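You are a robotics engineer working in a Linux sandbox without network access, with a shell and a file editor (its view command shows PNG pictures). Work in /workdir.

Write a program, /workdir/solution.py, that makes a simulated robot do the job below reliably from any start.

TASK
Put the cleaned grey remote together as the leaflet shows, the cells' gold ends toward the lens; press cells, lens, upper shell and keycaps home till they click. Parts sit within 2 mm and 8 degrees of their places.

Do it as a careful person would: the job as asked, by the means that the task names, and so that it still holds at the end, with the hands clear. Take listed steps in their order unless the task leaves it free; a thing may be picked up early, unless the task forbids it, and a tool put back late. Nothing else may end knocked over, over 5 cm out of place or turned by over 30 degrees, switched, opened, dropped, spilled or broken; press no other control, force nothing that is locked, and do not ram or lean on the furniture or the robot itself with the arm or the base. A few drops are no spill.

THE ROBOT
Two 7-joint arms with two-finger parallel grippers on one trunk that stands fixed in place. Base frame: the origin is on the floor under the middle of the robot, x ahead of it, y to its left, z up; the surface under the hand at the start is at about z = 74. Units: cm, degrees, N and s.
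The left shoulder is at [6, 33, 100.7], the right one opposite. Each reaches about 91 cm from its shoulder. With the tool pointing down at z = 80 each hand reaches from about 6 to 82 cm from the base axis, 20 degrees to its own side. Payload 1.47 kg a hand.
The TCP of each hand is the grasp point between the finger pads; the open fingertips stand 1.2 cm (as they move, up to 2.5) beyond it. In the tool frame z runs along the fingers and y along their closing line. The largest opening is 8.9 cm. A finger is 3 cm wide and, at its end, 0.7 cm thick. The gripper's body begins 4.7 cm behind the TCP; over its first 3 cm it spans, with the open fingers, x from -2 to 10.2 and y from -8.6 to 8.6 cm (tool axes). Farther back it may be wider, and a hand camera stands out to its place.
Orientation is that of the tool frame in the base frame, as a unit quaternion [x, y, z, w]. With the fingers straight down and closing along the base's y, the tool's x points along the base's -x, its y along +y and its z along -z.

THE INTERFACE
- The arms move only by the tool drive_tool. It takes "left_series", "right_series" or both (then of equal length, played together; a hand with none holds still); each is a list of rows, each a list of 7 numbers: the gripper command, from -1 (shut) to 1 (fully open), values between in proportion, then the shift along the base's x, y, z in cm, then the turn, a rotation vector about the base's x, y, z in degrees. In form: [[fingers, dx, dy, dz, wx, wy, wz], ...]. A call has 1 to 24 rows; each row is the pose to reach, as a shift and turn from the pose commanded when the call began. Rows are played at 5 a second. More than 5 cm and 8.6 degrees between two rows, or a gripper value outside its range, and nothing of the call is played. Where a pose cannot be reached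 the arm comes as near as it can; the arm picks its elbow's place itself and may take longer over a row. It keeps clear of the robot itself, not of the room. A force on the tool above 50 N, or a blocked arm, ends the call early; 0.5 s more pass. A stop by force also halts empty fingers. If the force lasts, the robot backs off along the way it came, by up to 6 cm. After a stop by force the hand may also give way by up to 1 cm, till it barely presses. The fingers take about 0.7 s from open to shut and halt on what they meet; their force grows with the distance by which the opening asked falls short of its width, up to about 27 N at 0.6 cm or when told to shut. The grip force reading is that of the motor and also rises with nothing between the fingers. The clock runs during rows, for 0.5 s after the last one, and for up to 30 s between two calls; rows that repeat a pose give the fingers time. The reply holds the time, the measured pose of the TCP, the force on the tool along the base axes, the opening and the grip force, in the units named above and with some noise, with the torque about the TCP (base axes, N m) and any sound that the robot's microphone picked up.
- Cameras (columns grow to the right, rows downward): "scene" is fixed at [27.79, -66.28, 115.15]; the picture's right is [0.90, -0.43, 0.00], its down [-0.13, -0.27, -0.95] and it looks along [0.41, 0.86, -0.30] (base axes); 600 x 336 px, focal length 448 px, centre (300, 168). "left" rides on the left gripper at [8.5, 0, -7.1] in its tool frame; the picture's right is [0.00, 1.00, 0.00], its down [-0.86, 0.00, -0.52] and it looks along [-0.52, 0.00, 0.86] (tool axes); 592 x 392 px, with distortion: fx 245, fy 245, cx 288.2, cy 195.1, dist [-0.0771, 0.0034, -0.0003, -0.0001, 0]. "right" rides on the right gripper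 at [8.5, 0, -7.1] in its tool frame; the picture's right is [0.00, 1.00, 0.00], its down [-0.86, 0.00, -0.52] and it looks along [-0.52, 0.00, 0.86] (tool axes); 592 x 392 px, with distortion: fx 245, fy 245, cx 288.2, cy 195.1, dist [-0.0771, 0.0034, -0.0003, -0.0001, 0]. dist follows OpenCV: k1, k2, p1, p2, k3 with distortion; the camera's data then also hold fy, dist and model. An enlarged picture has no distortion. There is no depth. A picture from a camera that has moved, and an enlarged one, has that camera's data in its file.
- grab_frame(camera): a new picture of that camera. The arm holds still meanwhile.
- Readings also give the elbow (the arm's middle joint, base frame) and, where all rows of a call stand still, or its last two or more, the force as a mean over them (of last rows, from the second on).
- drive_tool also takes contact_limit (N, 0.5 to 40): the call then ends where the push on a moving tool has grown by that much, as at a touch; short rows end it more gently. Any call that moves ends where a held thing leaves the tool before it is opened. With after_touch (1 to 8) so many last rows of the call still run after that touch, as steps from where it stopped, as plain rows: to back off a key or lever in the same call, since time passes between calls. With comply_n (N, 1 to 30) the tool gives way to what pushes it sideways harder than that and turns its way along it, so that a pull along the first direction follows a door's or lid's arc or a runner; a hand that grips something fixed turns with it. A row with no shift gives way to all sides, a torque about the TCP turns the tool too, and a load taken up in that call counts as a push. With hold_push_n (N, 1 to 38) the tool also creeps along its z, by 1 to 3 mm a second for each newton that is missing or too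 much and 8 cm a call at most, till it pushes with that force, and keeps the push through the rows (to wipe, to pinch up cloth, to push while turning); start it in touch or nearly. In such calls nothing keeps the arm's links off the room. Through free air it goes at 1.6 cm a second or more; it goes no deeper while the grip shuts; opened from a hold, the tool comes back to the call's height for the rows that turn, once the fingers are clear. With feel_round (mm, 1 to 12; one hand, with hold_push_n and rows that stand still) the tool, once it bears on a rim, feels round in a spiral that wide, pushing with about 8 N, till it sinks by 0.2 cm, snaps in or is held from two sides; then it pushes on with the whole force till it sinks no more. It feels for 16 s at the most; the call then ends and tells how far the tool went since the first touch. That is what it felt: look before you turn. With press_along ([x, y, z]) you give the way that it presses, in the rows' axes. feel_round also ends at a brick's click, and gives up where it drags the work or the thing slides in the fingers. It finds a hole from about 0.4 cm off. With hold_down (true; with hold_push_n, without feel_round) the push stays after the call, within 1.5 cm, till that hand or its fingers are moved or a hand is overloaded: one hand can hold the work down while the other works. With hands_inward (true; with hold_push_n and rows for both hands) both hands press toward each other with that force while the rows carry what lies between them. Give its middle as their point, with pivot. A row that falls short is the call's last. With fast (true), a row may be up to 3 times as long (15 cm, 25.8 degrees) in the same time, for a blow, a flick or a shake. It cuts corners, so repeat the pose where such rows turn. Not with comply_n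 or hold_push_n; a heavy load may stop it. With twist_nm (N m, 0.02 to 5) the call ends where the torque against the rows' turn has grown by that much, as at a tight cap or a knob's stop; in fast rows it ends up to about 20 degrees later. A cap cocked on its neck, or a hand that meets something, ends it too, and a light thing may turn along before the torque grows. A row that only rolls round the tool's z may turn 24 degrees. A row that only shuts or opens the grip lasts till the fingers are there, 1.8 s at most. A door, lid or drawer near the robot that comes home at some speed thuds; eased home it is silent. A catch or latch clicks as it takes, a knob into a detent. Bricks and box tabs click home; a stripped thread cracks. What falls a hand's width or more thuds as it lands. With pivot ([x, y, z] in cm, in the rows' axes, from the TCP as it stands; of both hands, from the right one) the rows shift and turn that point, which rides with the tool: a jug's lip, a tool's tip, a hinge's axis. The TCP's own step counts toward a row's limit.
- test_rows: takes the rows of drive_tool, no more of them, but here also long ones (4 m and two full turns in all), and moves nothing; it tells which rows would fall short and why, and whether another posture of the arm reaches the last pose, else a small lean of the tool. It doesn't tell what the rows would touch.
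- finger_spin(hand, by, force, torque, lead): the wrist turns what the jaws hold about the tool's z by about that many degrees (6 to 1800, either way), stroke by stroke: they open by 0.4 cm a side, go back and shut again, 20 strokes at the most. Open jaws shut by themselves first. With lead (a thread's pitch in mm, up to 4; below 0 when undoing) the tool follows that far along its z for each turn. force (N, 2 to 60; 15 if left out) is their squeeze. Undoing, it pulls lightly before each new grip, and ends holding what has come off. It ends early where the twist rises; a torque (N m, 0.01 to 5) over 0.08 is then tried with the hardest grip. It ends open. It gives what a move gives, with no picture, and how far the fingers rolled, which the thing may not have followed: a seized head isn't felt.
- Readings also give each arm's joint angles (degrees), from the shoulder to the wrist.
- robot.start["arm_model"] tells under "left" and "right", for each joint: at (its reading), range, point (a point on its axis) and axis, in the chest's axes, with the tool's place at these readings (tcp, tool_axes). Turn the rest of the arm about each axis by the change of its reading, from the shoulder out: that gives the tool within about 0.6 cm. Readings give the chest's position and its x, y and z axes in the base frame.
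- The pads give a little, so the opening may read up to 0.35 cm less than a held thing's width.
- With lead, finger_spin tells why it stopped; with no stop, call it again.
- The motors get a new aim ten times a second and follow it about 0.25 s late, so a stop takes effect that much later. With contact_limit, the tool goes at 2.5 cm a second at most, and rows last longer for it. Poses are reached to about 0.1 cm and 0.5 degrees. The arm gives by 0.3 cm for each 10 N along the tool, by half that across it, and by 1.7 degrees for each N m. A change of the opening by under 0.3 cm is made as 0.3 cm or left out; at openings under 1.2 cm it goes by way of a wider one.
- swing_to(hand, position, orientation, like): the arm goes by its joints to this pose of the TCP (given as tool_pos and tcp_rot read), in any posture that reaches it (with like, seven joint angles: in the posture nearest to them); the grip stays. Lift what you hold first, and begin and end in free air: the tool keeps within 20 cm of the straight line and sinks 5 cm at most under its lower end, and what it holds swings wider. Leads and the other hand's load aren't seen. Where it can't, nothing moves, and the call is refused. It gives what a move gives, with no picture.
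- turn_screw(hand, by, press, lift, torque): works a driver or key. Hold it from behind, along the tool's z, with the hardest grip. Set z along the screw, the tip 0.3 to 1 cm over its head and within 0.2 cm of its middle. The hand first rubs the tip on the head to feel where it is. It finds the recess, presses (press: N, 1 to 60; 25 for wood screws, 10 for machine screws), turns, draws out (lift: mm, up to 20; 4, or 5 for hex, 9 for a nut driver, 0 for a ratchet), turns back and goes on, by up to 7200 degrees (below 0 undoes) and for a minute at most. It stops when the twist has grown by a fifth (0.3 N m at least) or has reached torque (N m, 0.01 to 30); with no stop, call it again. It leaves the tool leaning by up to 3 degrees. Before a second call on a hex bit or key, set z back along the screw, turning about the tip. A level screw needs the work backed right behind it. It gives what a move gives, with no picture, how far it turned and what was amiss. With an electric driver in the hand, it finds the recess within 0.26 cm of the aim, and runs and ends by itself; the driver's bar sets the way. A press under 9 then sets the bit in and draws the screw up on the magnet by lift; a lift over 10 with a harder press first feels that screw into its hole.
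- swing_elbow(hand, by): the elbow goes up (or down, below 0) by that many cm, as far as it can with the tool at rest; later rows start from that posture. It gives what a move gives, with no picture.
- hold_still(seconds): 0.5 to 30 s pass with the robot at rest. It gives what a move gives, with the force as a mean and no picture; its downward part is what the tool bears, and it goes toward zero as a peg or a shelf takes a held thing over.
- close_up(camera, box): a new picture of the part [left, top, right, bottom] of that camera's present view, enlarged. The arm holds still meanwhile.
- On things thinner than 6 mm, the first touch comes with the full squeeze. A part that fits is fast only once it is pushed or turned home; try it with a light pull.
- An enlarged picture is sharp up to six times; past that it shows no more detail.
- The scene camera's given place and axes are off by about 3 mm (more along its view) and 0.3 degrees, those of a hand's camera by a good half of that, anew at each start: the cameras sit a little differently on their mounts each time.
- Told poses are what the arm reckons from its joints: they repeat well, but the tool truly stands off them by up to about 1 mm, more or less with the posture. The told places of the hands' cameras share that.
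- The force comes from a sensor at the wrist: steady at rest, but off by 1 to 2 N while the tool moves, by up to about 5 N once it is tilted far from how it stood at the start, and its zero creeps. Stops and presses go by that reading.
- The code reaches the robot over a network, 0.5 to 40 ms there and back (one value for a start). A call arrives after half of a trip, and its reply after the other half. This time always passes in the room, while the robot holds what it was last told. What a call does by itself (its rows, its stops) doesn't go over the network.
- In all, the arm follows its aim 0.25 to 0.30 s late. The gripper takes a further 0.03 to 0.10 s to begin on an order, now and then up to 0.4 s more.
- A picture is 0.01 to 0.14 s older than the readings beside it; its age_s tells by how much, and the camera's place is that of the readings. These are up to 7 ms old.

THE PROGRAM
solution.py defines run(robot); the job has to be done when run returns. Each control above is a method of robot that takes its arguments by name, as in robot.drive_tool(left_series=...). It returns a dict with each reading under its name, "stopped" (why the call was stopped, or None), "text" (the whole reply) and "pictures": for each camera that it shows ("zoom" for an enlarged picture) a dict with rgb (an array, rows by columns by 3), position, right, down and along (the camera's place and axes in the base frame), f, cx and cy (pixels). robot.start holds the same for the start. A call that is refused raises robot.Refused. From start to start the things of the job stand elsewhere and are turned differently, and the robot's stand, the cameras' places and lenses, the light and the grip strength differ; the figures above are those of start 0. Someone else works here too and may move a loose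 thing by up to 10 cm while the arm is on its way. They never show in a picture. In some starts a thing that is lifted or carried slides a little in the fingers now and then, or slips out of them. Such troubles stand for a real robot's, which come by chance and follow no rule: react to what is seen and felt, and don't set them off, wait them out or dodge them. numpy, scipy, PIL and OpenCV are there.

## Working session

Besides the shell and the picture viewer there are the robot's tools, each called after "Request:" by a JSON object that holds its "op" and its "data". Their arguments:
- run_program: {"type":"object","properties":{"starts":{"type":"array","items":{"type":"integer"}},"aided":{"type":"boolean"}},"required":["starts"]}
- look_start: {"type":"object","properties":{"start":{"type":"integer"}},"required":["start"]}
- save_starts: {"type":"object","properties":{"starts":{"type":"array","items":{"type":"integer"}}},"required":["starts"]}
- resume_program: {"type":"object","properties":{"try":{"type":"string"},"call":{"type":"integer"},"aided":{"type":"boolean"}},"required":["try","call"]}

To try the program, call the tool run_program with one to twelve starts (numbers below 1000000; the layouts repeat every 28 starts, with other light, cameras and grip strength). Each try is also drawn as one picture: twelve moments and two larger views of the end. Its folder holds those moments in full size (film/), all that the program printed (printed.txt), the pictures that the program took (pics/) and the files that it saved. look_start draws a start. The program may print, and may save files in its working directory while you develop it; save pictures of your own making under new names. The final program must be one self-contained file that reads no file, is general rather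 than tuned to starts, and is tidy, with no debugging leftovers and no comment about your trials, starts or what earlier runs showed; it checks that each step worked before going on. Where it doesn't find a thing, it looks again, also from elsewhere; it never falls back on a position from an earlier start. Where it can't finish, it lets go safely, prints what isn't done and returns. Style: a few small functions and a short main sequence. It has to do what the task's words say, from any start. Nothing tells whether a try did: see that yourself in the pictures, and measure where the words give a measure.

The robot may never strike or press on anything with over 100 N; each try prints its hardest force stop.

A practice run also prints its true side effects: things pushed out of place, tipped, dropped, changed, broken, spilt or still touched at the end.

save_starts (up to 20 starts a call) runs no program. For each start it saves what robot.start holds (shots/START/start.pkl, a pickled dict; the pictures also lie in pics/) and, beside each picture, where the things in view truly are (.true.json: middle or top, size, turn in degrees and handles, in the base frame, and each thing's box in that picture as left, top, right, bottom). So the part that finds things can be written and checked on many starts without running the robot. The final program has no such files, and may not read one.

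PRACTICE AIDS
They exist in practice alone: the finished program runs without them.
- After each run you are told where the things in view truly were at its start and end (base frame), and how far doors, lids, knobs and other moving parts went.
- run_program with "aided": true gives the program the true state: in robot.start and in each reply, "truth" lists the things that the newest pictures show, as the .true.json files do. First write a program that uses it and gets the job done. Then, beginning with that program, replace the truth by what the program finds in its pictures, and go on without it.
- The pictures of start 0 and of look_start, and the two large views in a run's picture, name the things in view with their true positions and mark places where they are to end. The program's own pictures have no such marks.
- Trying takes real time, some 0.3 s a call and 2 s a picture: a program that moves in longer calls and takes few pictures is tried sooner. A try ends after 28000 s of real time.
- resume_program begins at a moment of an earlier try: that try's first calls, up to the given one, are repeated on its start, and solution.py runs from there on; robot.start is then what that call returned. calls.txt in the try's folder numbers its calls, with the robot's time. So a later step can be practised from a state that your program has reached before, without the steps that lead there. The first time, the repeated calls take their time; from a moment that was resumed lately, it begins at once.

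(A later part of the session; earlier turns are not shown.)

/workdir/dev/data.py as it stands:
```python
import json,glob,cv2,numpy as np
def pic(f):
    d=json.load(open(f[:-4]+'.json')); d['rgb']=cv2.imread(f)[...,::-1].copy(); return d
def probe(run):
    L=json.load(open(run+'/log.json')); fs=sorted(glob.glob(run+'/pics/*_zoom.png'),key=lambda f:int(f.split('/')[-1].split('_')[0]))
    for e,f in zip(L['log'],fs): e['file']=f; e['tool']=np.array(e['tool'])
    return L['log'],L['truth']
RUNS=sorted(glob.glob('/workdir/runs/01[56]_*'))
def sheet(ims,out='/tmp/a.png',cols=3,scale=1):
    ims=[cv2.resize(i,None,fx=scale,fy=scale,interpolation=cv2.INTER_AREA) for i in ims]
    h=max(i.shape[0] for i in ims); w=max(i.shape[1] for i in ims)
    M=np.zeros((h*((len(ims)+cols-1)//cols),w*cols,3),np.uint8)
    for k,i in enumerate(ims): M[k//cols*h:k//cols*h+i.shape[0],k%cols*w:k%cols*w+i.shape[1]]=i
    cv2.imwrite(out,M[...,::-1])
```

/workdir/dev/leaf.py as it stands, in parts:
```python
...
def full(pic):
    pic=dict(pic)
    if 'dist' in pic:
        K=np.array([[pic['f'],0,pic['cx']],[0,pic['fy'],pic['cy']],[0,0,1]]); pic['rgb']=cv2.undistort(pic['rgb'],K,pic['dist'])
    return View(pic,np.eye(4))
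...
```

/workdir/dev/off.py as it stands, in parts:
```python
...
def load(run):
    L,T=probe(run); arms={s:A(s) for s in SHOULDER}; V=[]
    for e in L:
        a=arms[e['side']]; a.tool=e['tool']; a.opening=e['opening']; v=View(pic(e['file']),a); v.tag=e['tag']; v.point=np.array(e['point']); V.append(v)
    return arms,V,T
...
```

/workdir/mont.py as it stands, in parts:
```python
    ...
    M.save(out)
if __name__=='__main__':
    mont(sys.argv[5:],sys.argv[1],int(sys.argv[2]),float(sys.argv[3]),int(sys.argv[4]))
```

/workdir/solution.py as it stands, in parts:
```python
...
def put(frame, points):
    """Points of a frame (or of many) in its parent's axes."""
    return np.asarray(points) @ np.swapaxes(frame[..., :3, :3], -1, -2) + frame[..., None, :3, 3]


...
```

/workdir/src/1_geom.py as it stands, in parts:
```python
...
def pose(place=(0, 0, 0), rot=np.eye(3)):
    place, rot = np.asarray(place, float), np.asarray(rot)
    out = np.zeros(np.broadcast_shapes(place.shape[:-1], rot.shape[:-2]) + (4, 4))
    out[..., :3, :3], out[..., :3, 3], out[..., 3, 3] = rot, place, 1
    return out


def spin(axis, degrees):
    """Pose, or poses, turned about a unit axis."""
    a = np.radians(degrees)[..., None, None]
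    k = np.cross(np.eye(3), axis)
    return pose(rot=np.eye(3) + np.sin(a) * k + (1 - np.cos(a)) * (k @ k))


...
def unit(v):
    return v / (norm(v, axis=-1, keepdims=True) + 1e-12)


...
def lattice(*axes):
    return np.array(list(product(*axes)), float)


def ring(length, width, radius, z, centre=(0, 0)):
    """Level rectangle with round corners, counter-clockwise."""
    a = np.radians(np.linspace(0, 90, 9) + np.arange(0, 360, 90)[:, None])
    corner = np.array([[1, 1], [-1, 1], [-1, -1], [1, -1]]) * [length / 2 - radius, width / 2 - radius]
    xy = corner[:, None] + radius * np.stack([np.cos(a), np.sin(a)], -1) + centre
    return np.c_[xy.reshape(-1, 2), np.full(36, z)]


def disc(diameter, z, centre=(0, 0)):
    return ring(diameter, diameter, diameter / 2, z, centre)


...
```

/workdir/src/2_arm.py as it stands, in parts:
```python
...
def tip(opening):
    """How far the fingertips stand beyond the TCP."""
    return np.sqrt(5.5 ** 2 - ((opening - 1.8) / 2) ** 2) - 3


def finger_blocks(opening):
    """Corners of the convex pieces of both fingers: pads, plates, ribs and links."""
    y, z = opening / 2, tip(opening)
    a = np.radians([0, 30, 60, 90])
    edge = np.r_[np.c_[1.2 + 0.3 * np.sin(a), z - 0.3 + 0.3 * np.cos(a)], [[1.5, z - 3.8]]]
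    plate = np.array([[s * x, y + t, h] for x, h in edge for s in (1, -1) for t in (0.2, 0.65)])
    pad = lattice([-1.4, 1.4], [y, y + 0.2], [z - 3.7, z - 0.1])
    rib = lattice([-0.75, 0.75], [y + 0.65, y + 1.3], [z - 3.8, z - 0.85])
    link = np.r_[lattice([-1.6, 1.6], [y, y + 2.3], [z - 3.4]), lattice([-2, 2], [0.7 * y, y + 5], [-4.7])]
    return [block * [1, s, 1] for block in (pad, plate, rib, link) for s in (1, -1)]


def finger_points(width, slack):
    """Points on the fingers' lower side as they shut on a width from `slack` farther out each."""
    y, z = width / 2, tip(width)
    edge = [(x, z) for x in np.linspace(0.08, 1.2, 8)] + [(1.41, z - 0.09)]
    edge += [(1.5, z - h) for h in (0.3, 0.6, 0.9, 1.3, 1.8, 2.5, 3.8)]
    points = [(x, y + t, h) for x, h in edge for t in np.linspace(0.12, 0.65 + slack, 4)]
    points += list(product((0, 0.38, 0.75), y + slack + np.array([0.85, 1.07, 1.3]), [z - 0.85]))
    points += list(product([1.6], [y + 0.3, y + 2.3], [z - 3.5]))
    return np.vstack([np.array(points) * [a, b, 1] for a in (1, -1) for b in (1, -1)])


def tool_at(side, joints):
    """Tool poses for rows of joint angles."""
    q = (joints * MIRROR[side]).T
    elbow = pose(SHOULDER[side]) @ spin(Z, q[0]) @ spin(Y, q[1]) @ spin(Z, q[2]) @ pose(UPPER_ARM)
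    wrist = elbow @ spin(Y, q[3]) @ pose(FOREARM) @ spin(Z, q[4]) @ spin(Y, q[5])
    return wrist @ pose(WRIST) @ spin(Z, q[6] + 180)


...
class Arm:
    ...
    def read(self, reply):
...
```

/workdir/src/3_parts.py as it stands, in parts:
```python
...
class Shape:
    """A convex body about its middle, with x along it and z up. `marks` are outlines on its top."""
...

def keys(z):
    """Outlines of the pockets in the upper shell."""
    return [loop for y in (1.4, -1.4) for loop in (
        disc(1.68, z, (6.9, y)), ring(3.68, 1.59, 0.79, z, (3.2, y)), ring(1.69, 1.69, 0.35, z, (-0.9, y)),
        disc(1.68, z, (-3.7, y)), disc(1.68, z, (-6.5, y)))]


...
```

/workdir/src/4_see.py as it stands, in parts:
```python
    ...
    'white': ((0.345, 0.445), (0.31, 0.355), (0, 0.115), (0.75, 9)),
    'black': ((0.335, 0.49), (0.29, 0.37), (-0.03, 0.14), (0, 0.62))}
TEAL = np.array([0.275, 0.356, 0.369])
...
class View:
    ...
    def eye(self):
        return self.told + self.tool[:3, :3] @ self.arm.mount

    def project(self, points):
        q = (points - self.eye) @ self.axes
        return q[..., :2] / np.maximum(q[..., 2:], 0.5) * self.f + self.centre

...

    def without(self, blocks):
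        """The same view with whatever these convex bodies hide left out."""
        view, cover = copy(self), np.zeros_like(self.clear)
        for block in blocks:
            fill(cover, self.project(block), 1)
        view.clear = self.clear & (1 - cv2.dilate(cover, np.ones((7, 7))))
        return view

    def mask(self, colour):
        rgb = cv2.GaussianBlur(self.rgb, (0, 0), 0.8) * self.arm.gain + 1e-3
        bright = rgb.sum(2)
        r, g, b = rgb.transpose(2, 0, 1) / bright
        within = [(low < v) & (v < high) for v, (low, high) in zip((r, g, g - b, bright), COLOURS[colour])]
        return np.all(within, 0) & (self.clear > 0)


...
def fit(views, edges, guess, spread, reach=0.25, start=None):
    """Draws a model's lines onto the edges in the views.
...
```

View /tmp/a.png

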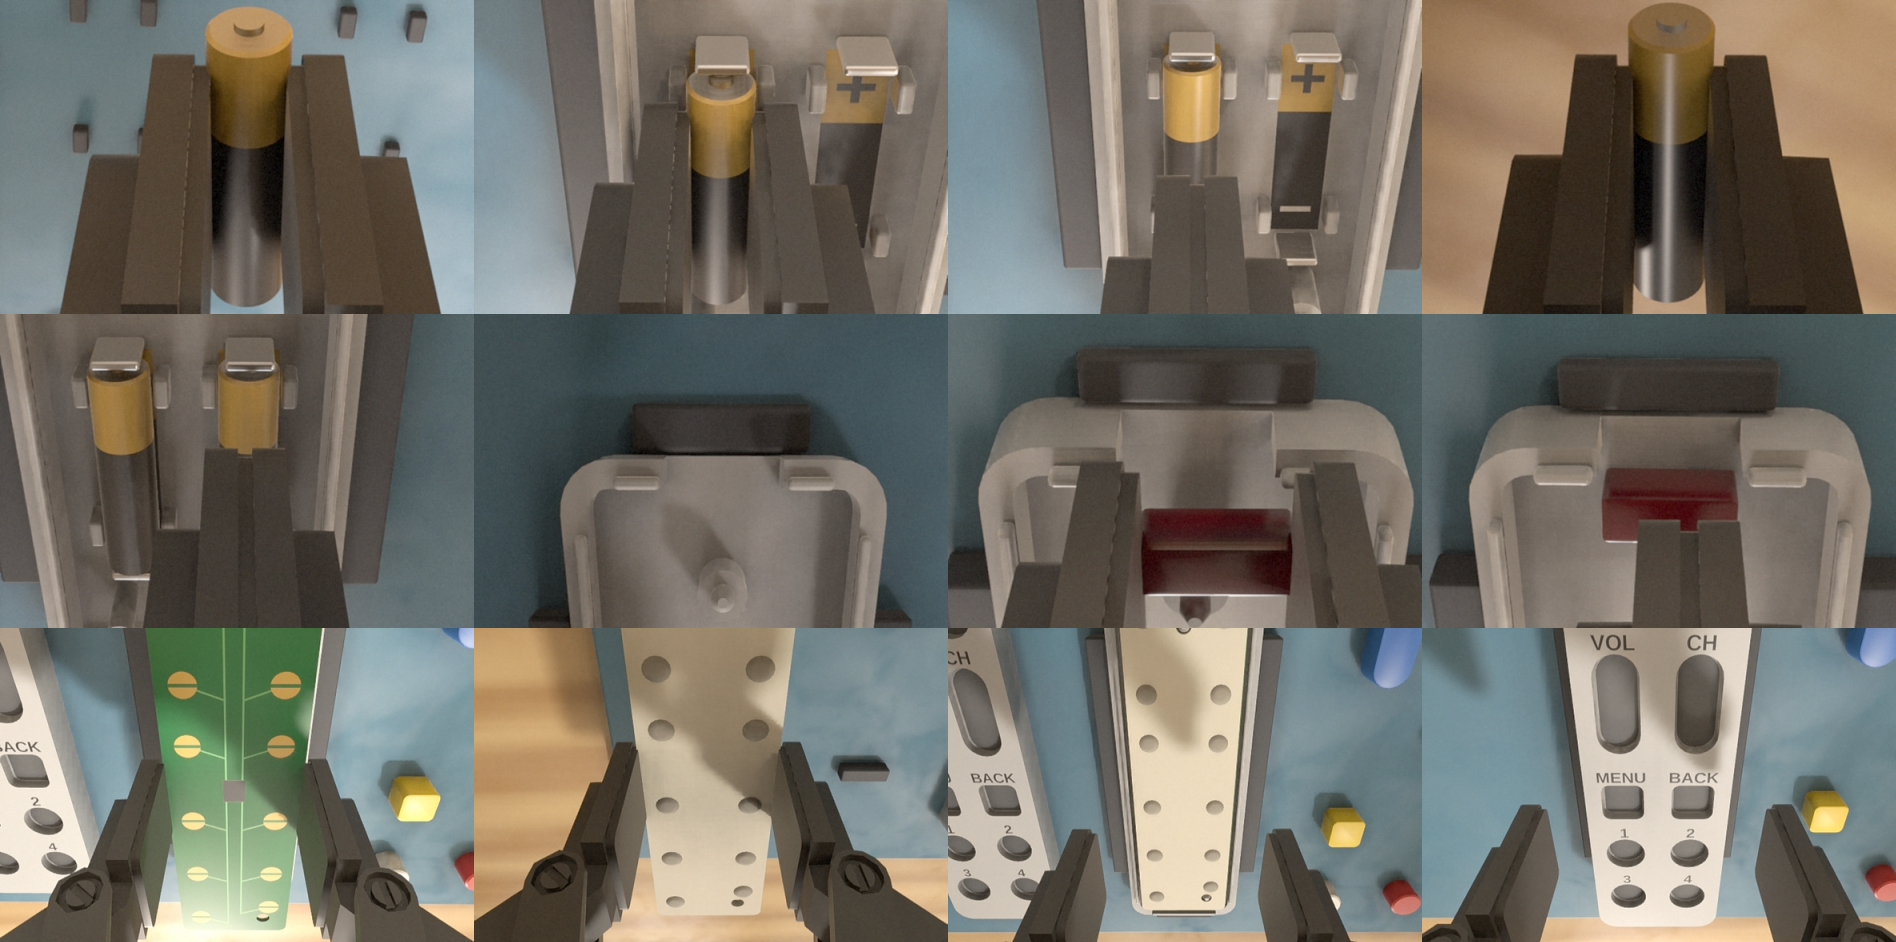

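```bash
cd /workdir && cat dev/exp_base.py | tail -50; cat runs/013_start15/printed.txt | cut -c1-220 | tail -40
```

```text
        s.say(what)
    def by(s,d,**kw): s.line(pose(d)@s.aim,**kw)
    def grip(s,o): s.line(s.aim,o,what='grip',extra=1)
    def swing(s,goal):
        Q=ik(s.h,goal[:3,3],goal[:3,:3]); m=np.minimum(Q-LIM[:,0],LIM[:,1]-Q).min(1)
        q=Q[np.argmin(np.abs(Q[:,2])+np.abs(Q[:,4])+5*np.maximum(0,25-m))]
        s.read(s.r.swing_to(hand=s.h,position=goal[:3,3].tolist(),orientation=R.from_matrix(goal[:3,:3]).as_quat().tolist(),like=q.tolist())); s.aim=goal.copy(); s.say('swing')
    def down(s,goal,**kw):
        # descend, correcting the sideways miss on the way
        for h in (0.8,0.35,0):
            e=s.tool[:3,3]-s.aim[:3,3] if h<0.8 else np.zeros(3); e[2]=0
            s.line(pose(np.array([0,0,h])-e)@goal,step=0.5 if h<0.8 else 2,what='down',**(kw if h<0.8 else {}))
            if s.st['stopped']: break
    def zoom(s,pt,z,tag=''):
        q=(inv(s.tool)@np.r_[pt,1])[:3]-[8.5,0,-7.1]
        a=q@[-0.5173,0,0.8558]; u=q[1]/a; v=q@[-0.8558,0,-0.5173]/a
        k=1-0.0771*(u*u+v*v); u=288.2+245*u*k; v=195.1+245*v*k
        w,hh=296/z,196/z
        u=np.clip(u,w,592-w); v=np.clip(v,hh,392-hh)
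        r=s.r.close_up(camera=s.h,box=[float(u-w),float(v-hh),float(u+w),float(v+hh)])
        LOG.append((tag,s.h,r['pictures']['zoom'],{k:v for k,v in s.st.items() if k!='pictures'}|{'truth':r.get('truth')}))
        pickle.dump(LOG,open('log.pkl','wb')); s.truth=r.get('truth')
        if s.truth:
            t=min(s.truth,key=lambda t:np.linalg.norm(np.array(t['centre'])-pt)); print('      zoom',len(LOG)-1,tag,t['name'],t['centre'],t['yaw'],t['tilt'],t['foot_top_z'])
def at(x,y,z,yaw=0,tilt=0): return pose([x,y,z],turn(0,0,yaw)@turn(0,-tilt,0)@DOWN)
def press(a,limit=36,step=0.15):
    a.by([0,0,-3],step=0.2,contact_limit=3)
    for k in range(22):
        a.by([0,0,-step],what='press')
        if a.force[2]>limit or 'heard' in a.extra: break
    a.by([0,0,-step],what='press')
    a.by([0,0,3.5])
def lower(a,n=10,f=4):
    for k in range(n):
        a.by([0,0,-0.1],what='feel')
        if np.linalg.norm(a.force)>f: break
def go(a,goal):
    for k in range(3):
        a.swing(goal)
        if np.linalg.norm(a.tool[:3,3]-goal[:3,3])<0.5: break
def push(a,limit=40,step=0.25,k=0.2):
    a.by([0,0,-3],step=0.3,contact_limit=2)
    r=a.tool[:3,3]-SH[a.h]; r[2]=0; r/=np.linalg.norm(r); start=a.aim.copy()
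    for n in range(14):
        a.by(np.array([0,0,-step])-k*step*r,what='press')
        if a.force[2]>limit or 'heard' in a.extra: break
    a.line(start); a.by([0,0,2.5])
def corner(x,y,z,yaw,tilt,off,o=1.6):
    # tool pose with the fingertip point at tool x=off lying at x,y,z
    return at(x,y,z,yaw,tilt)@pose([-off,0,-tip(o)])
 173.2 r press      [50.57 11.4  80.96] err [0.11 0.13 0.7 ] F [-0.6 -0.9  9.5] o 0.0 21.5  {'stops so far': '1, the hardest at 50 N'}
 173.9 r press      [50.54 11.38 80.85] err [0.11 0.14 0.84] F [-2.9 -2.3 13.1] o 0.0 22.2  {'heard': 'snap', 'stops so far': '1, the hardest at 50 N'}
 174.7 r line       [50.54 11.33 80.92] err [-0.03 -0.05 -0.09] F [ 0.  -0.2  0.4] o 0.0 22.7  {'stops so far': '1, the hardest at 50 N'}
 175.6 r line       [50.53 11.39 83.47] err [-0.04  0.01 -0.04] F [ 0.  -0.2  0.5] o 0.0 22.5  {'stops so far': '1, the hardest at 50 N'}
      zoom 12 white off pressed round white keycap [50.5, 11.4, 77.9] -90.0 0 [77.2, 78.5]
 176.4 r line       [50.49 11.35 86.45] err [-0.08 -0.03 -0.06] F [-0.5 -0.2  0.1] o 0.0 22.5  {'stops so far': '1, the hardest at 50 N'}
 177.4 r swing      [53.98  2.06 83.08] err [-0.02  0.06  0.08] F [ 0.1 -0.6  0.5] o 0.0 23.1  {'stops so far': '1, the hardest at 50 N'}
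 178.8 r grip       [54.01  2.   83.07] err [0.01 0.   0.07] F [-0.1 -0.1  0.3] o 2.39 0.1  {'stops so far': '1, the hardest at 50 N'}
 179.9 r down       [53.99  2.02 78.8 ] err [-0.01  0.02  0.  ] F [-0.1 -0.2  0.6] o 2.39 0.0  {'stops so far': '1, the hardest at 50 N'}
 180.7 r down       [54.    2.02 78.41] err [-0.01  0.04  0.06] F [-0.1 -0.3  0.6] o 2.39 0.0  {'stops so far': '1, the hardest at 50 N'}
 181.5 r down       [53.99  1.96 77.97] err [-0.02  0.   -0.03] F [ 0.  -0.2  0.5] o 2.39 0.1  {'stops so far': '1, the hardest at 50 N'}
 182.6 r grip       [53.99  1.97 77.97] err [-0.02  0.01 -0.03] F [ 0.1 -0.2  0.9] o 1.61 28.1  {'stops so far': '1, the hardest at 50 N'}
 183.6 r line       [53.94  1.92 84.  ] err [-0.07 -0.04  0.  ] F [-0.1 -0.3  0.3] o 1.61 27.6  {'stops so far': '1, the hardest at 50 N'}
      zoom 13 yellow off held square yellow keycap [54.0, 2.0, 81.6] -90.0 0 [80.9, 82.2]
 184.8 r swing      [56.09  8.68 84.03] err [-0.01  0.01  0.03] F [ 0.3 -0.6  0.2] o 1.61 28.6  {'stops so far': '1, the hardest at 50 N'}
 185.7 r down       [56.07  8.68 81.57] err [-0.03  0.01  0.07] F [0.2 0.  0.5] o 1.61 28.3  {'stops so far': '1, the hardest at 50 N'}
 186.5 r down       [56.18  8.61 81.11] err [ 0.05 -0.05  0.06] F [-0.1 -0.4  0.3] o 1.61 27.1  {'stops so far': '1, the hardest at 50 N'}
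 187.2 r down       [56.09  8.78 80.74] err [0.04 0.06 0.04] F [-0.1 -0.2  0.5] o 1.61 28.7  {'stops so far': '1, the hardest at 50 N'}
 188.0 r feel       [56.09  8.75 80.68] err [0.04 0.03 0.08] F [-0.1 -0.4  1.4] o 1.61 27.7  {'stops so far': '1, the hardest at 50 N'}
 188.8 r feel       [56.1   8.76 80.68] err [0.05 0.04 0.18] F [-0.4 -0.5  2.7] o 1.61 27.7  {'stops so far': '1, the hardest at 50 N'}
 189.5 r feel       [56.1   8.74 80.68] err [0.05 0.02 0.28] F [0.2 0.2 3.5] o 1.61 27.9  {'stops so far': '1, the hardest at 50 N'}
      zoom 14 yellow off down square yellow keycap [56.1, 8.8, 78.2] -86.0 0 [77.6, 78.9]
 190.7 r grip       [56.06  8.75 80.39] err [ 0.01  0.03 -0.01] F [ 0.  -0.3  0.3] o 2.07 0.0  {'stops so far': '1, the hardest at 50 N'}
 191.5 r line       [56.03  8.74 81.83] err [-0.02  0.02 -0.07] F [ 0.1 -0.1  0.1] o 2.07 0.1  {'stops so far': '1, the hardest at 50 N'}
      zoom 15 yellow off let go square yellow keycap [56.1, 8.7, 78.1] -86.0 12 [77.3, 78.9]
 192.7 r grip       [56.03  8.74 81.96] err [-0.02  0.02  0.06] F [ 0.1 -0.1  0.4] o 0.0 22.5  {'stops so far': '1, the hardest at 50 N'}
 194.0 r line       [56.1   8.73 81.27] err [0.05 0.01 0.  ] F [ 0.1 -0.3  1.2] o 0.0 22.4 stopped in row 4 (right hand): the force on the tool changed by as much as was asked; the  {'stops so far': '1, the hardest at 50
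 194.8 r press      [56.02  8.66 81.15] err [ 0.01 -0.03  0.13] F [ 0.3 -0.3  0.5] o 0.0 23.0  {'stops so far': '1, the hardest at 50 N'}
 195.6 r press      [56.02  8.66 81.01] err [0.05 0.   0.24] F [-0.5 -0.6  3.4] o 0.0 22.3  {'stops so far': '1, the hardest at 50 N'}
 196.3 r press      [56.02  8.67 81.  ] err [0.09 0.05 0.48] F [-0.2 -0.9  6.9] o 0.0 21.9  {'stops so far': '1, the hardest at 50 N'}
 197.1 r press      [56.03  8.69 80.99] err [0.13 0.1  0.72] F [-1.5 -2.   9.8] o 0.0 22.2  {'stops so far': '1, the hardest at 50 N'}
 197.8 r press      [56.03  8.69 80.97] err [0.17 0.13 0.95] F [-2.  -2.  13.5] o 0.0 22.3  {'stops so far': '1, the hardest at 50 N'}
 198.7 r press      [56.04  8.71 80.96] err [0.22 0.18 1.19] F [-2.4 -2.2 15.9] o 0.0 21.8  {'stops so far': '1, the hardest at 50 N'}
 199.5 r press      [56.05  8.71 80.94] err [0.27 0.21 1.42] F [-2.4 -3.1 18.3] o 0.0 22.1  {'stops so far': '1, the hardest at 50 N'}
 200.2 r press      [56.04  8.72 80.92] err [0.3  0.26 1.65] F [-3.3 -3.3 21.5] o 0.0 22.5  {'stops so far': '1, the hardest at 50 N'}
 201.0 r press      [56.02  8.7  80.84] err [0.32 0.27 1.82] F [-4.9 -5.  24.4] o 0.0 21.8  {'heard': 'snap', 'stops so far': '1, the hardest at 50 N'}
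 201.8 r line       [56.02  8.7  81.27] err [-0.03 -0.02  0.  ] F [ 0.  -0.4  0.6] o 0.0 22.1  {'stops so far': '1, the hardest at 50 N'}
 202.7 r line       [56.04  8.74 83.82] err [-0.01  0.02  0.05] F [ 0.  -0.3  0.7] o 0.0 22.4  {'stops so far': '1, the hardest at 50 N'}
      zoom 16 yellow off pressed square yellow keycap [56.1, 8.6, 77.9] -86.0 0 [77.2, 78.5]
 203.6 r line       [56.05  8.78 86.8 ] err [-0.    0.06  0.03] F [ 0.1 -0.2  0.6] o 0.0 22.4  {'stops so far': '1, the hardest at 50 N'}
```

```bash
cd /workdir && python3 - <<'E'
s=open('src/2_arm.py').read()
a=s.index('def finger_blocks'); b=s.index('def tool_at')
s=s[:a]+'''def finger_blocks(opening):
    """Corners of the convex pieces of both fingers: pads, plates, ribs and links."""
    y, z = opening / 2, tip(opening)
    pad = lattice([-1.4, 1.4], [y, y + 0.2], [z - 3.7, z - 0.1])
    plate = lattice([-1.5, 1.5], [y + 0.2, y + 0.7], [z - 3.8, z])
    rib = lattice([-0.75, 0.75], [y + 0.7, y + 1.4], [z - 3.8, z - 1])
    link = np.r_[lattice([-1.6, 1.6], [y, y + 2.3], [z - 3.4]), lattice([-2, 2], [0.7 * y, y + 5], [-4.7])]
    return [block * [1, s, 1] for block in (pad, plate, rib, link) for s in (1, -1)]


def finger_points(width, slack):
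    """Points on the fingers' lower side as they shut on a width from `slack` farther out each."""
    y, z = width / 2, tip(width)
    edge = [(x, z) for x in np.linspace(0.09, 1.35, 8)] + [(1.46, z - 0.04)]
    edge += [(1.5, z - h) for h in (0.2, 0.5, 0.9, 1.3, 1.8, 2.5, 3.8)]
    points = [(x, y + t, h) for x, h in edge for t in np.linspace(0.12, 0.7 + slack, 4)]
    points += list(product((0, 0.38, 0.75), y + slack + np.array([0.9, 1.15, 1.38]), [z - 1]))
    points += list(product([1.6], [y + 0.3, y + 2.3], [z - 3.5]))
    return np.vstack([np.array(points) * [a, b, 1] for a in (1, -1) for b in (1, -1)])


def finger_edges(view, frame):
    """The outline of the pads and fingertips as the hand's camera sees it."""
    lines = [(-1.4, 0, -0.3), (-1.4, 0, -1.8)], [(-1.2, 0, -0.1), (1.2, 0, -0.1)], [(1.46, 0.27, -0.04), (1.46, 0.62, -0.04)]
    lines = (np.array(lines) + [0, view.opening / 2, tip(view.opening)])
    start, end = np.r_[lines, lines * [1, -1, 1]].transpose(1, 0, 2)
    return np.linspace(start, end, 25).reshape(-1, 3), np.tile(unit(end - start), (25, 1))


'''+s[b:]
open('src/2_arm.py','w').write(s)
s=open('src/4_see.py').read()
s=s.replace('''    def without(self''','''    def on_level(self, uv, z):
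        ray = self.ray(uv)
        return self.eye + ray * (z - self.eye[2]) / np.minimum(ray[..., 2:], -0.1)

    def without(self''')
open('src/4_see.py','w').write(s)
E
cat > /tmp/sv.py <<'E'
exec(open('/workdir/dev/off.py').read())
def calibrate(arm,survey,fingers):
    offs=[put(inv(v.tool),[fit([v],finger_edges,v.tool,[.3,.3,.3,.01,.01,.01],0.45)[0][:3,3]])[0] for v in fingers]
    arm.mount=-np.median(offs,0)
    teal=np.vstack([v.rgb[v.mask('teal')] for v in survey])
    arm.gain=(TEAL/np.median(teal,0)).astype(np.float32)
def ready(r):
    arms,V,T=load(r)
    for s,a in arms.items(): calibrate(a,[v for v in V if v.tag=='survey' and v.arm is a],[v for v in V if v.tag=='fingers' and v.arm is a][1:])
    return arms,V,T
PAL=dict(teal=(0,90,100),wood=(110,70,30),blue=(0,0,255),green=(0,255,0),red=(255,0,0),orange=(255,140,0),yellow=(255,255,0),gold=(255,200,150),white=(255,255,255),black=(0,0,0))
def labels(v):
    im=np.full(v.rgb.shape,(255,0,255),np.uint8)
    for k,c in PAL.items(): im[v.mask(k)]=c
    return im
if __name__=='__main__':
  ims=[]
  for r in [RUNS[i] for i in (1,4,6,7,10)]:
    arms,V,T=ready(r); S=[v for v in V if v.tag=='survey']
    ims+=[labels(S[i]) for i in (0,2,3,4,5)]
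  sheet(ims,cols=5,scale=0.66)
E
python3 /tmp/sv.py
```

```text
(no output)
```

View /tmp/a.png

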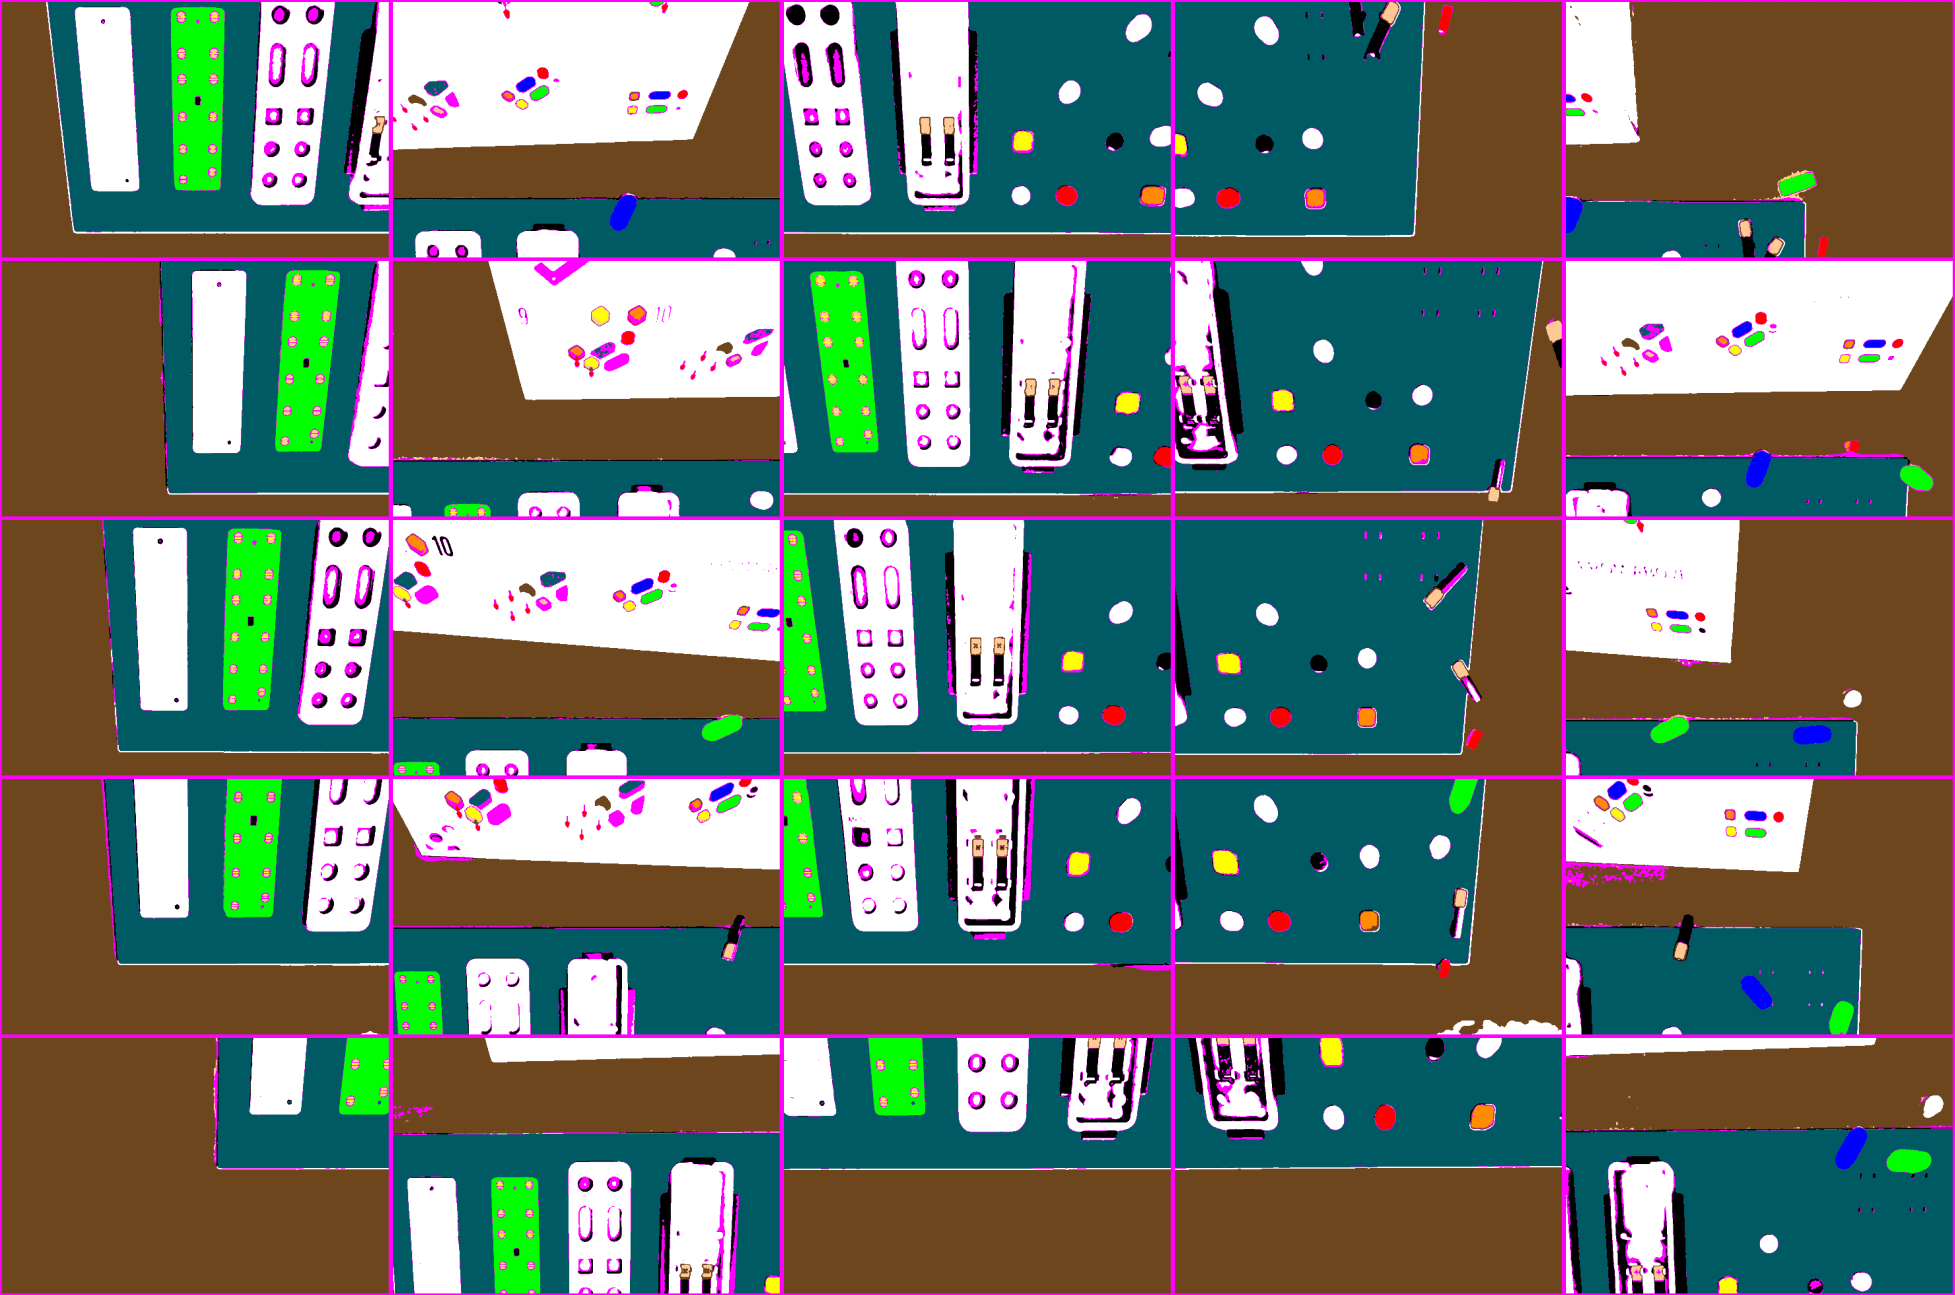

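```bash
cd /workdir && python3 - <<'E'
s=open('src/3_parts.py').read()
a=s.index('def keys(z)')
s=s[:a]+'''def box(x, y, top):
    return lattice(x, y, [0, top])


KEY_PLACES = lattice([6.9, 3.2, -0.9, -3.7, -6.5], [1.4, -1.4])
DOTS = lattice([6.9, 3.2, 1.0, -2.0, -4.6, -6.9], [1.4, -1.4])
PINS = (6.6, 0), (-6.6, -1.2)
POCKETS = np.repeat([(1.68, 1.68, 0.84), (3.68, 1.59, 0.79), (1.69, 1.69, 0.35), (1.68, 1.68, 0.84), (1.68, 1.68, 0.84)], 2, 0)

CELL = Shape((1.05, 1.05, 4.4), 0.525, (0.02, 0.02), marks=[])
LENS = Shape((2.0, 0.8, 0.9), 0, (0.09, 0))
ROUND = Shape((1.6, 1.6, 1.3), 0.8, (0.12, 0.08))
SQUARE = Shape((1.6, 1.6, 1.3), 0.3, (0.1, 0))
LONG = Shape((3.6, 1.5, 1.3), 0.75, (0.1, 0))
BOARD = Shape((15, 4.4, 0.2), 0.3, marks=[disc(0.54, 0.1, c) for c in PINS])
KEY_MAT = Shape((15, 4.4, 0.3), 0.3, marks=[disc(0.54, 0.15, c) for c in PINS])
UPPER = Shape((17.6, 5.8, 1.5), 0.9, marks=[ring(*size, 0.75, c) for size, c in zip(POCKETS, KEY_PLACES)])
WORK_MAT = Shape((62, 23.5, 0.9), 0)

# The lower shell in its jig, with the origin on the work mat and x toward the lens.
JIG = [ring(12, 0.8, 0, 0.7, (0, 3.35 * s)) for s in (1, -1)] + [ring(0.7, 3.1, 0, 0.7, (9.2 * s, 0)) for s in (1, -1)]
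RIBS = [ring(15.2, 0.18, 0, 1.5, (0, 2.53 * s)) for s in (1, -1)]
RIBS += [ring(0.2, 0.8, 0, 1.5, (8.45, 1.5 * s)) for s in (1, -1)]
LABELS = [ring(length, 1.04, 0, 0.3, (x, y)) for length, x in ((1.48, -1.54), (2.97, -3.765)) for y in (1.1, -1.1)]
RIM = [ring(17.6, 5.8, 0.9, 1.2), ring(16.6, 4.8, 0.4, 1.2)]
LOWER = Shape((17.6, 5.8, 2.4), 0.9, marks=JIG + RIBS + RIM + LABELS, solid=False)
'''
open('src/3_parts.py','w').write(s)
s=open('src/4_see.py').read()
s=s.replace("(0, 0.62))}","(0, 0.78))}")
s+='''

def patches(view, colour, z):
    """Outline and area of each patch of a colour, as seen on the level z."""
    mask = cv2.morphologyEx(view.mask(colour).astype(np.uint8), cv2.MORPH_OPEN, np.ones((5, 5)))
    for contour in cv2.findContours(mask, cv2.RETR_CCOMP, cv2.CHAIN_APPROX_SIMPLE)[0]:
        outline = view.on_level(contour[:, 0], z)
        area = -cv2.contourArea(outline[:, :2].astype(np.float32), True) * np.sign(np.linalg.det(view.axes)) * -1
        if cv2.contourArea(contour, True) < 0:
            yield outline, abs(area)


def rectangle(points, z):
    """Pose of the smallest rectangle round some points, with x along it."""
    centre, (a, b), turn = cv2.minAreaRect(points[:, :2].astype(np.float32))
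    return pose([*centre, z]) @ spin(Z, turn + 90 * (b > a))


def regions(views):
    """The work mat's outline, and outline, area and share of green of every big thing."""
    corner, step = np.array([35, -50]), 0.15
    y, x = np.mgrid[:730, :440] * step
    ground = np.dstack([x + corner[0], y + corner[1], 0 * x + MAT + 0.3])
    seen = np.zeros((4,) + x.shape, np.uint8)
    for view in views:
        uv = view.project(ground).astype(np.float32)
        for layer, mask in zip(seen, (view.clear, view.mask('teal'), view.mask('wood'), view.mask('green'))):
            layer |= cv2.remap(mask.astype(np.uint8), uv, None, cv2.INTER_NEAREST)
    shown, teal, wood, green = seen
    solid = cv2.morphologyEx(shown & (1 - (teal | wood)), cv2.MORPH_OPEN, np.ones((3, 3)))
    for contour in cv2.findContours(solid, cv2.RETR_EXTERNAL, cv2.CHAIN_APPROX_SIMPLE)[0]:
        cv2.drawContours(solid, [contour], 0, 1, -1)
    solid = cv2.morphologyEx(solid, cv2.MORPH_OPEN, cv2.getStructuringElement(cv2.MORPH_ELLIPSE, (17, 17)))
    count, labels = cv2.connectedComponents(solid)
    teal = cv2.morphologyEx(teal & (1 - solid), cv2.MORPH_OPEN, np.ones((5, 5)))
    big = [labels == k for k in range(1, count)]
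    return ground[teal > 0], [(ground[b], b.sum() * step ** 2, green[b].mean()) for b in big]
'''
open('src/4_see.py','w').write(s)
E
cat > /tmp/sv2.py <<'E'
__name__='x'; exec(open('/tmp/sv.py').read())
for r in RUNS:
    arms,V,T=ready(r); S=[v for v in V if v.tag=='survey']
    u=[t for t in T if t['name'].startswith('upper')][0]['centre']; x0,y0=u[0],u[1]-9.8
    t=time.time(); mat,big=regions(S); g=rectangle(mat,MAT-0.45)
    m,q,ev=fit(S,WORK_MAT.edges,g,[.5,.5,.02,.01,.01,1],0.8)
    print(r[-2:],'mat',g[:2,3]-[x0,y0],cv2.minAreaRect(mat[:,:2].astype('f'))[1],m[:2,3]-[x0,y0],round(q,2),round(time.time()-t,1))
    for p,a,gr in big:
        g=rectangle(p,75); print('     ',g[:2,3]-[x0,y0],np.array(cv2.minAreaRect(p[:,:2].astype('f'))[1:2]),round(a),round(gr,2),g[:2,0])
E
python3 /tmp/sv2.py
```

```text
30 mat [-0.05 -0.3 ] (62.09999084472656, 23.99999237060547) [-0.261 -0.051] 0.53 0.3
      [ 18.314 -16.86 ] [[17.55   4.075]] 56 0.01 [0.019 1.   ]
      [-0.05  0.  ] [[ 7.5 18.9]] 129 0.0 [-1.  0.]
      [0.175 9.825] [[ 5.85 17.85]] 106 0.0 [-1.  0.]
      [ 0.1  18.16] [[15.034  4.405]] 65 0.96 [1.    0.015]
      [ 0.1 26.1] [[ 4.8 15. ]] 69 0.0 [-1.  0.]
31 mat [ 0.05  -0.275] (61.94999313354492, 23.699996948242188) [-0.013 -0.1  ] 0.35 0.3
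      [ 24.95 -62.15] [[ 5.7 10.5]] 58 0.0 [-1.  0.]
      [23.225  9.175] [[46.95 13.65]] 584 0.01 [0. 1.]
      [ 0.05 -0.05] [[ 7.5 18.9]] 129 0.0 [-1.  0.]
      [-0.1  9.7] [[ 6.  17.7]] 106 0.0 [-1.  0.]
      [ 0.05  18.025] [[ 4.65 15.  ]] 69 0.88 [-1.  0.]
      [-0.025 26.125] [[ 4.65 15.15]] 72 0.0 [-1.  0.]
36 mat [ 0.075 -0.35 ] (62.099998474121094, 23.849998474121094) [ 0.247 -0.085] 0.39 0.3
      [-10.5   -62.375] [[ 5.25 17.4 ]] 80 0.0 [-1.  0.]
      [ 14.475 -62.225] [[ 5.55 22.05]] 102 0.0 [-1.  0.]
      [  0.6 -62.9] [[2.333 2.333]] 5 0.0 [0.707 0.707]
      [21.713  8.467] [[ 7.399 44.106]] 304 0.01 [-0.014  1.   ]
      [0.  0.1] [[ 7.5 18.9]] 127 0.0 [-1.  0.]
      [0.15 9.85] [[17.7  6. ]] 106 0.0 [1. 0.]
      [ 0.15  18.025] [[ 4.65 15.3 ]] 70 0.87 [-1.  0.]
      [ 0.15 26.2 ] [[15.3  4.8]] 72 0.0 [1. 0.]
38 mat [-0.05  -0.225] (62.25, 23.999996185302734) [-0.12  -0.003] 0.49 0.3
      [-0.05   0.075] [[18.9   7.65]] 131 0.0 [1. 0.]
      [0.175 9.9  ] [[ 6.   18.15]] 110 0.0 [-1.  0.]
      [ 0.171 18.194] [[15.174  4.456]] 66 0.94 [1.    0.013]
      [ 0.1 26.1] [[ 4.8 15.3]] 73 0.0 [-1.  0.]
39 mat [ 0.125 -0.175] (23.849998474121094, 61.949989318847656) [ 0.144 -0.046] 0.51 0.3
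      [24.2   -8.725] [[42.75 12.3 ]] 489 0.01 [0. 1.]
      [ 0.05 -0.1 ] [[ 7.5 18.9]] 128 0.0 [-1.  0.]
      [-0.025  9.725] [[ 5.85 17.85]] 105 0.0 [-1.  0.]
      [ 0.05 18.05] [[ 4.2 15. ]] 64 0.95 [-1.  0.]
      [-0.025 25.925] [[ 4.65 15.15]] 69 0.0 [-1.  0.]
41 mat [-0.155  0.078] (62.015682220458984, 23.924894332885742) [-0.302 -0.08 ] 0.53 0.3
      [-0.05  0.  ] [[ 7.5 18.9]] 129 0.0 [-1.  0.]
      [18.55  6.75] [[13.5  3.3]] 39 0.0 [0. 1.]
      [0.175 9.675] [[ 6.15 17.85]] 109 0.0 [-1.  0.]
      [ 0.175 18.075] [[15.15  4.65]] 70 0.91 [1. 0.]
      [ 0.25 26.1 ] [[15.3  4.5]] 67 0.0 [1. 0.]
43 mat [ 0.05 -0.15] (61.799991607666016, 23.699996948242188) [-0.066 -0.108] 0.45 0.3
      [24.125  2.25 ] [[42.6  12.75]] 474 0.01 [0. 1.]
      [-0.025  0.   ] [[ 7.5  19.05]] 126 0.0 [-1.  0.]
      [-0.1    9.825] [[ 5.85 17.7 ]] 105 0.0 [-1.  0.]
      [ 0.05  18.075] [[ 4.35 15.  ]] 64 0.94 [-1.  0.]
      [-0.025 26.025] [[ 4.65 15.15]] 70 0.0 [-1.  0.]
45 mat [ 6.6   -0.225] (62.25, 36.900001525878906) [ 6.653 -0.056] 0.23 0.3
      [-17.4   -51.975] [[14.25  3.9 ]] 47 0.0 [0. 1.]
      [21.899 -3.614] [[43.687  8.15 ]] 323 0.01 [0.037 0.999]
      [0.075 0.075] [[ 7.65 19.05]] 130 0.0 [-1.  0.]
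      [0.15 9.9 ] [[ 6.  17.7]] 105 0.0 [-1.  0.]
      [ 0.075 18.15 ] [[15.15  4.5 ]] 67 0.94 [1. 0.]
      [ 0.15  26.175] [[ 4.65 15.3 ]] 71 0.0 [-1.  0.]
46 mat [ 0.05  -0.175] (61.949989318847656, 23.699996948242188) [ 0.247 -0.036] 0.51 0.3
      [22.042 11.589] [[16.523 44.657]] 682 0.02 [-0.005  1.   ]
      [-0.025 -0.1  ] [[ 7.5  19.05]] 129 0.0 [-1.  0.]
      [-0.025  9.725] [[17.85  5.85]] 106 0.0 [1. 0.]
      [ 0.05 18.05] [[ 4.5 15. ]] 65 0.95 [-1.  0.]
      [-0.025 25.925] [[ 4.65 15.15]] 69 0.0 [-1.  0.]
49 mat [ 6.525 -0.35 ] (62.09999084472656, 36.74999237060547) [ 6.527 -0.008] 0.27 0.3
      [  2.775 -62.3  ] [[44.25  5.4 ]] 219 0.0 [1. 0.]
      [21.012 -3.436] [[ 8.561 42.444]] 311 0.01 [-0.005  1.   ]
      [-0.075  0.1  ] [[ 7.5  19.05]] 127 0.0 [-1.  0.]
      [0.    9.925] [[17.7   5.85]] 104 0.0 [1. 0.]
      [ 0.15  18.025] [[15.    4.65]] 68 0.89 [1. 0.]
      [ 0.075 26.17 ] [[15.194  4.756]] 71 0.0 [1.    0.015]
51 mat [0.025 0.025] (23.849994659423828, 61.94999313354492) [0.02  0.018] 0.52 0.3
      [ 0.1  -0.05] [[ 7.5 18.9]] 126 0.0 [-1.  0.]
      [0.25  9.803] [[18.056  6.105]] 109 0.0 [1.    0.013]
      [ 0.25  18.025] [[ 4.35 15.  ]] 64 0.96 [-1.  0.]
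      [ 0.25  26.125] [[ 4.35 15.  ]] 64 0.0 [-1.  0.]
54 mat [-0.025 -0.1  ] (61.799991607666016, 23.849998474121094) [-0.303  0.087] 0.52 0.3
      [23.9 -1.9] [[43.2 12.9]] 526 0.01 [0. 1.]
      [-0.172 -0.079] [[ 7.625 19.076]] 126 0.0 [-1.     0.016]
      [-0.175  9.725] [[ 5.85 17.85]] 105 0.0 [-1.  0.]
      [-0.1  18.05] [[ 4.2 15. ]] 64 0.96 [-1.  0.]
      [-0.025 25.925] [[ 4.65 15.15]] 67 0.0 [-1.  0.]
56 mat [-0.05 -0.3 ] (62.09999084472656, 23.99999237060547) [-0.119 -0.072] 0.49 0.3
      [-0.125 -0.075] [[ 7.65 19.05]] 131 0.0 [-1.  0.]
      [0.1  9.75] [[ 6. 18.]] 107 0.0 [-1.  0.]
      [ 0.1 18. ] [[15.   4.5]] 67 0.93 [1. 0.]
      [ 0.1   26.025] [[ 4.65 15.3 ]] 72 0.0 [-1.  0.]
```

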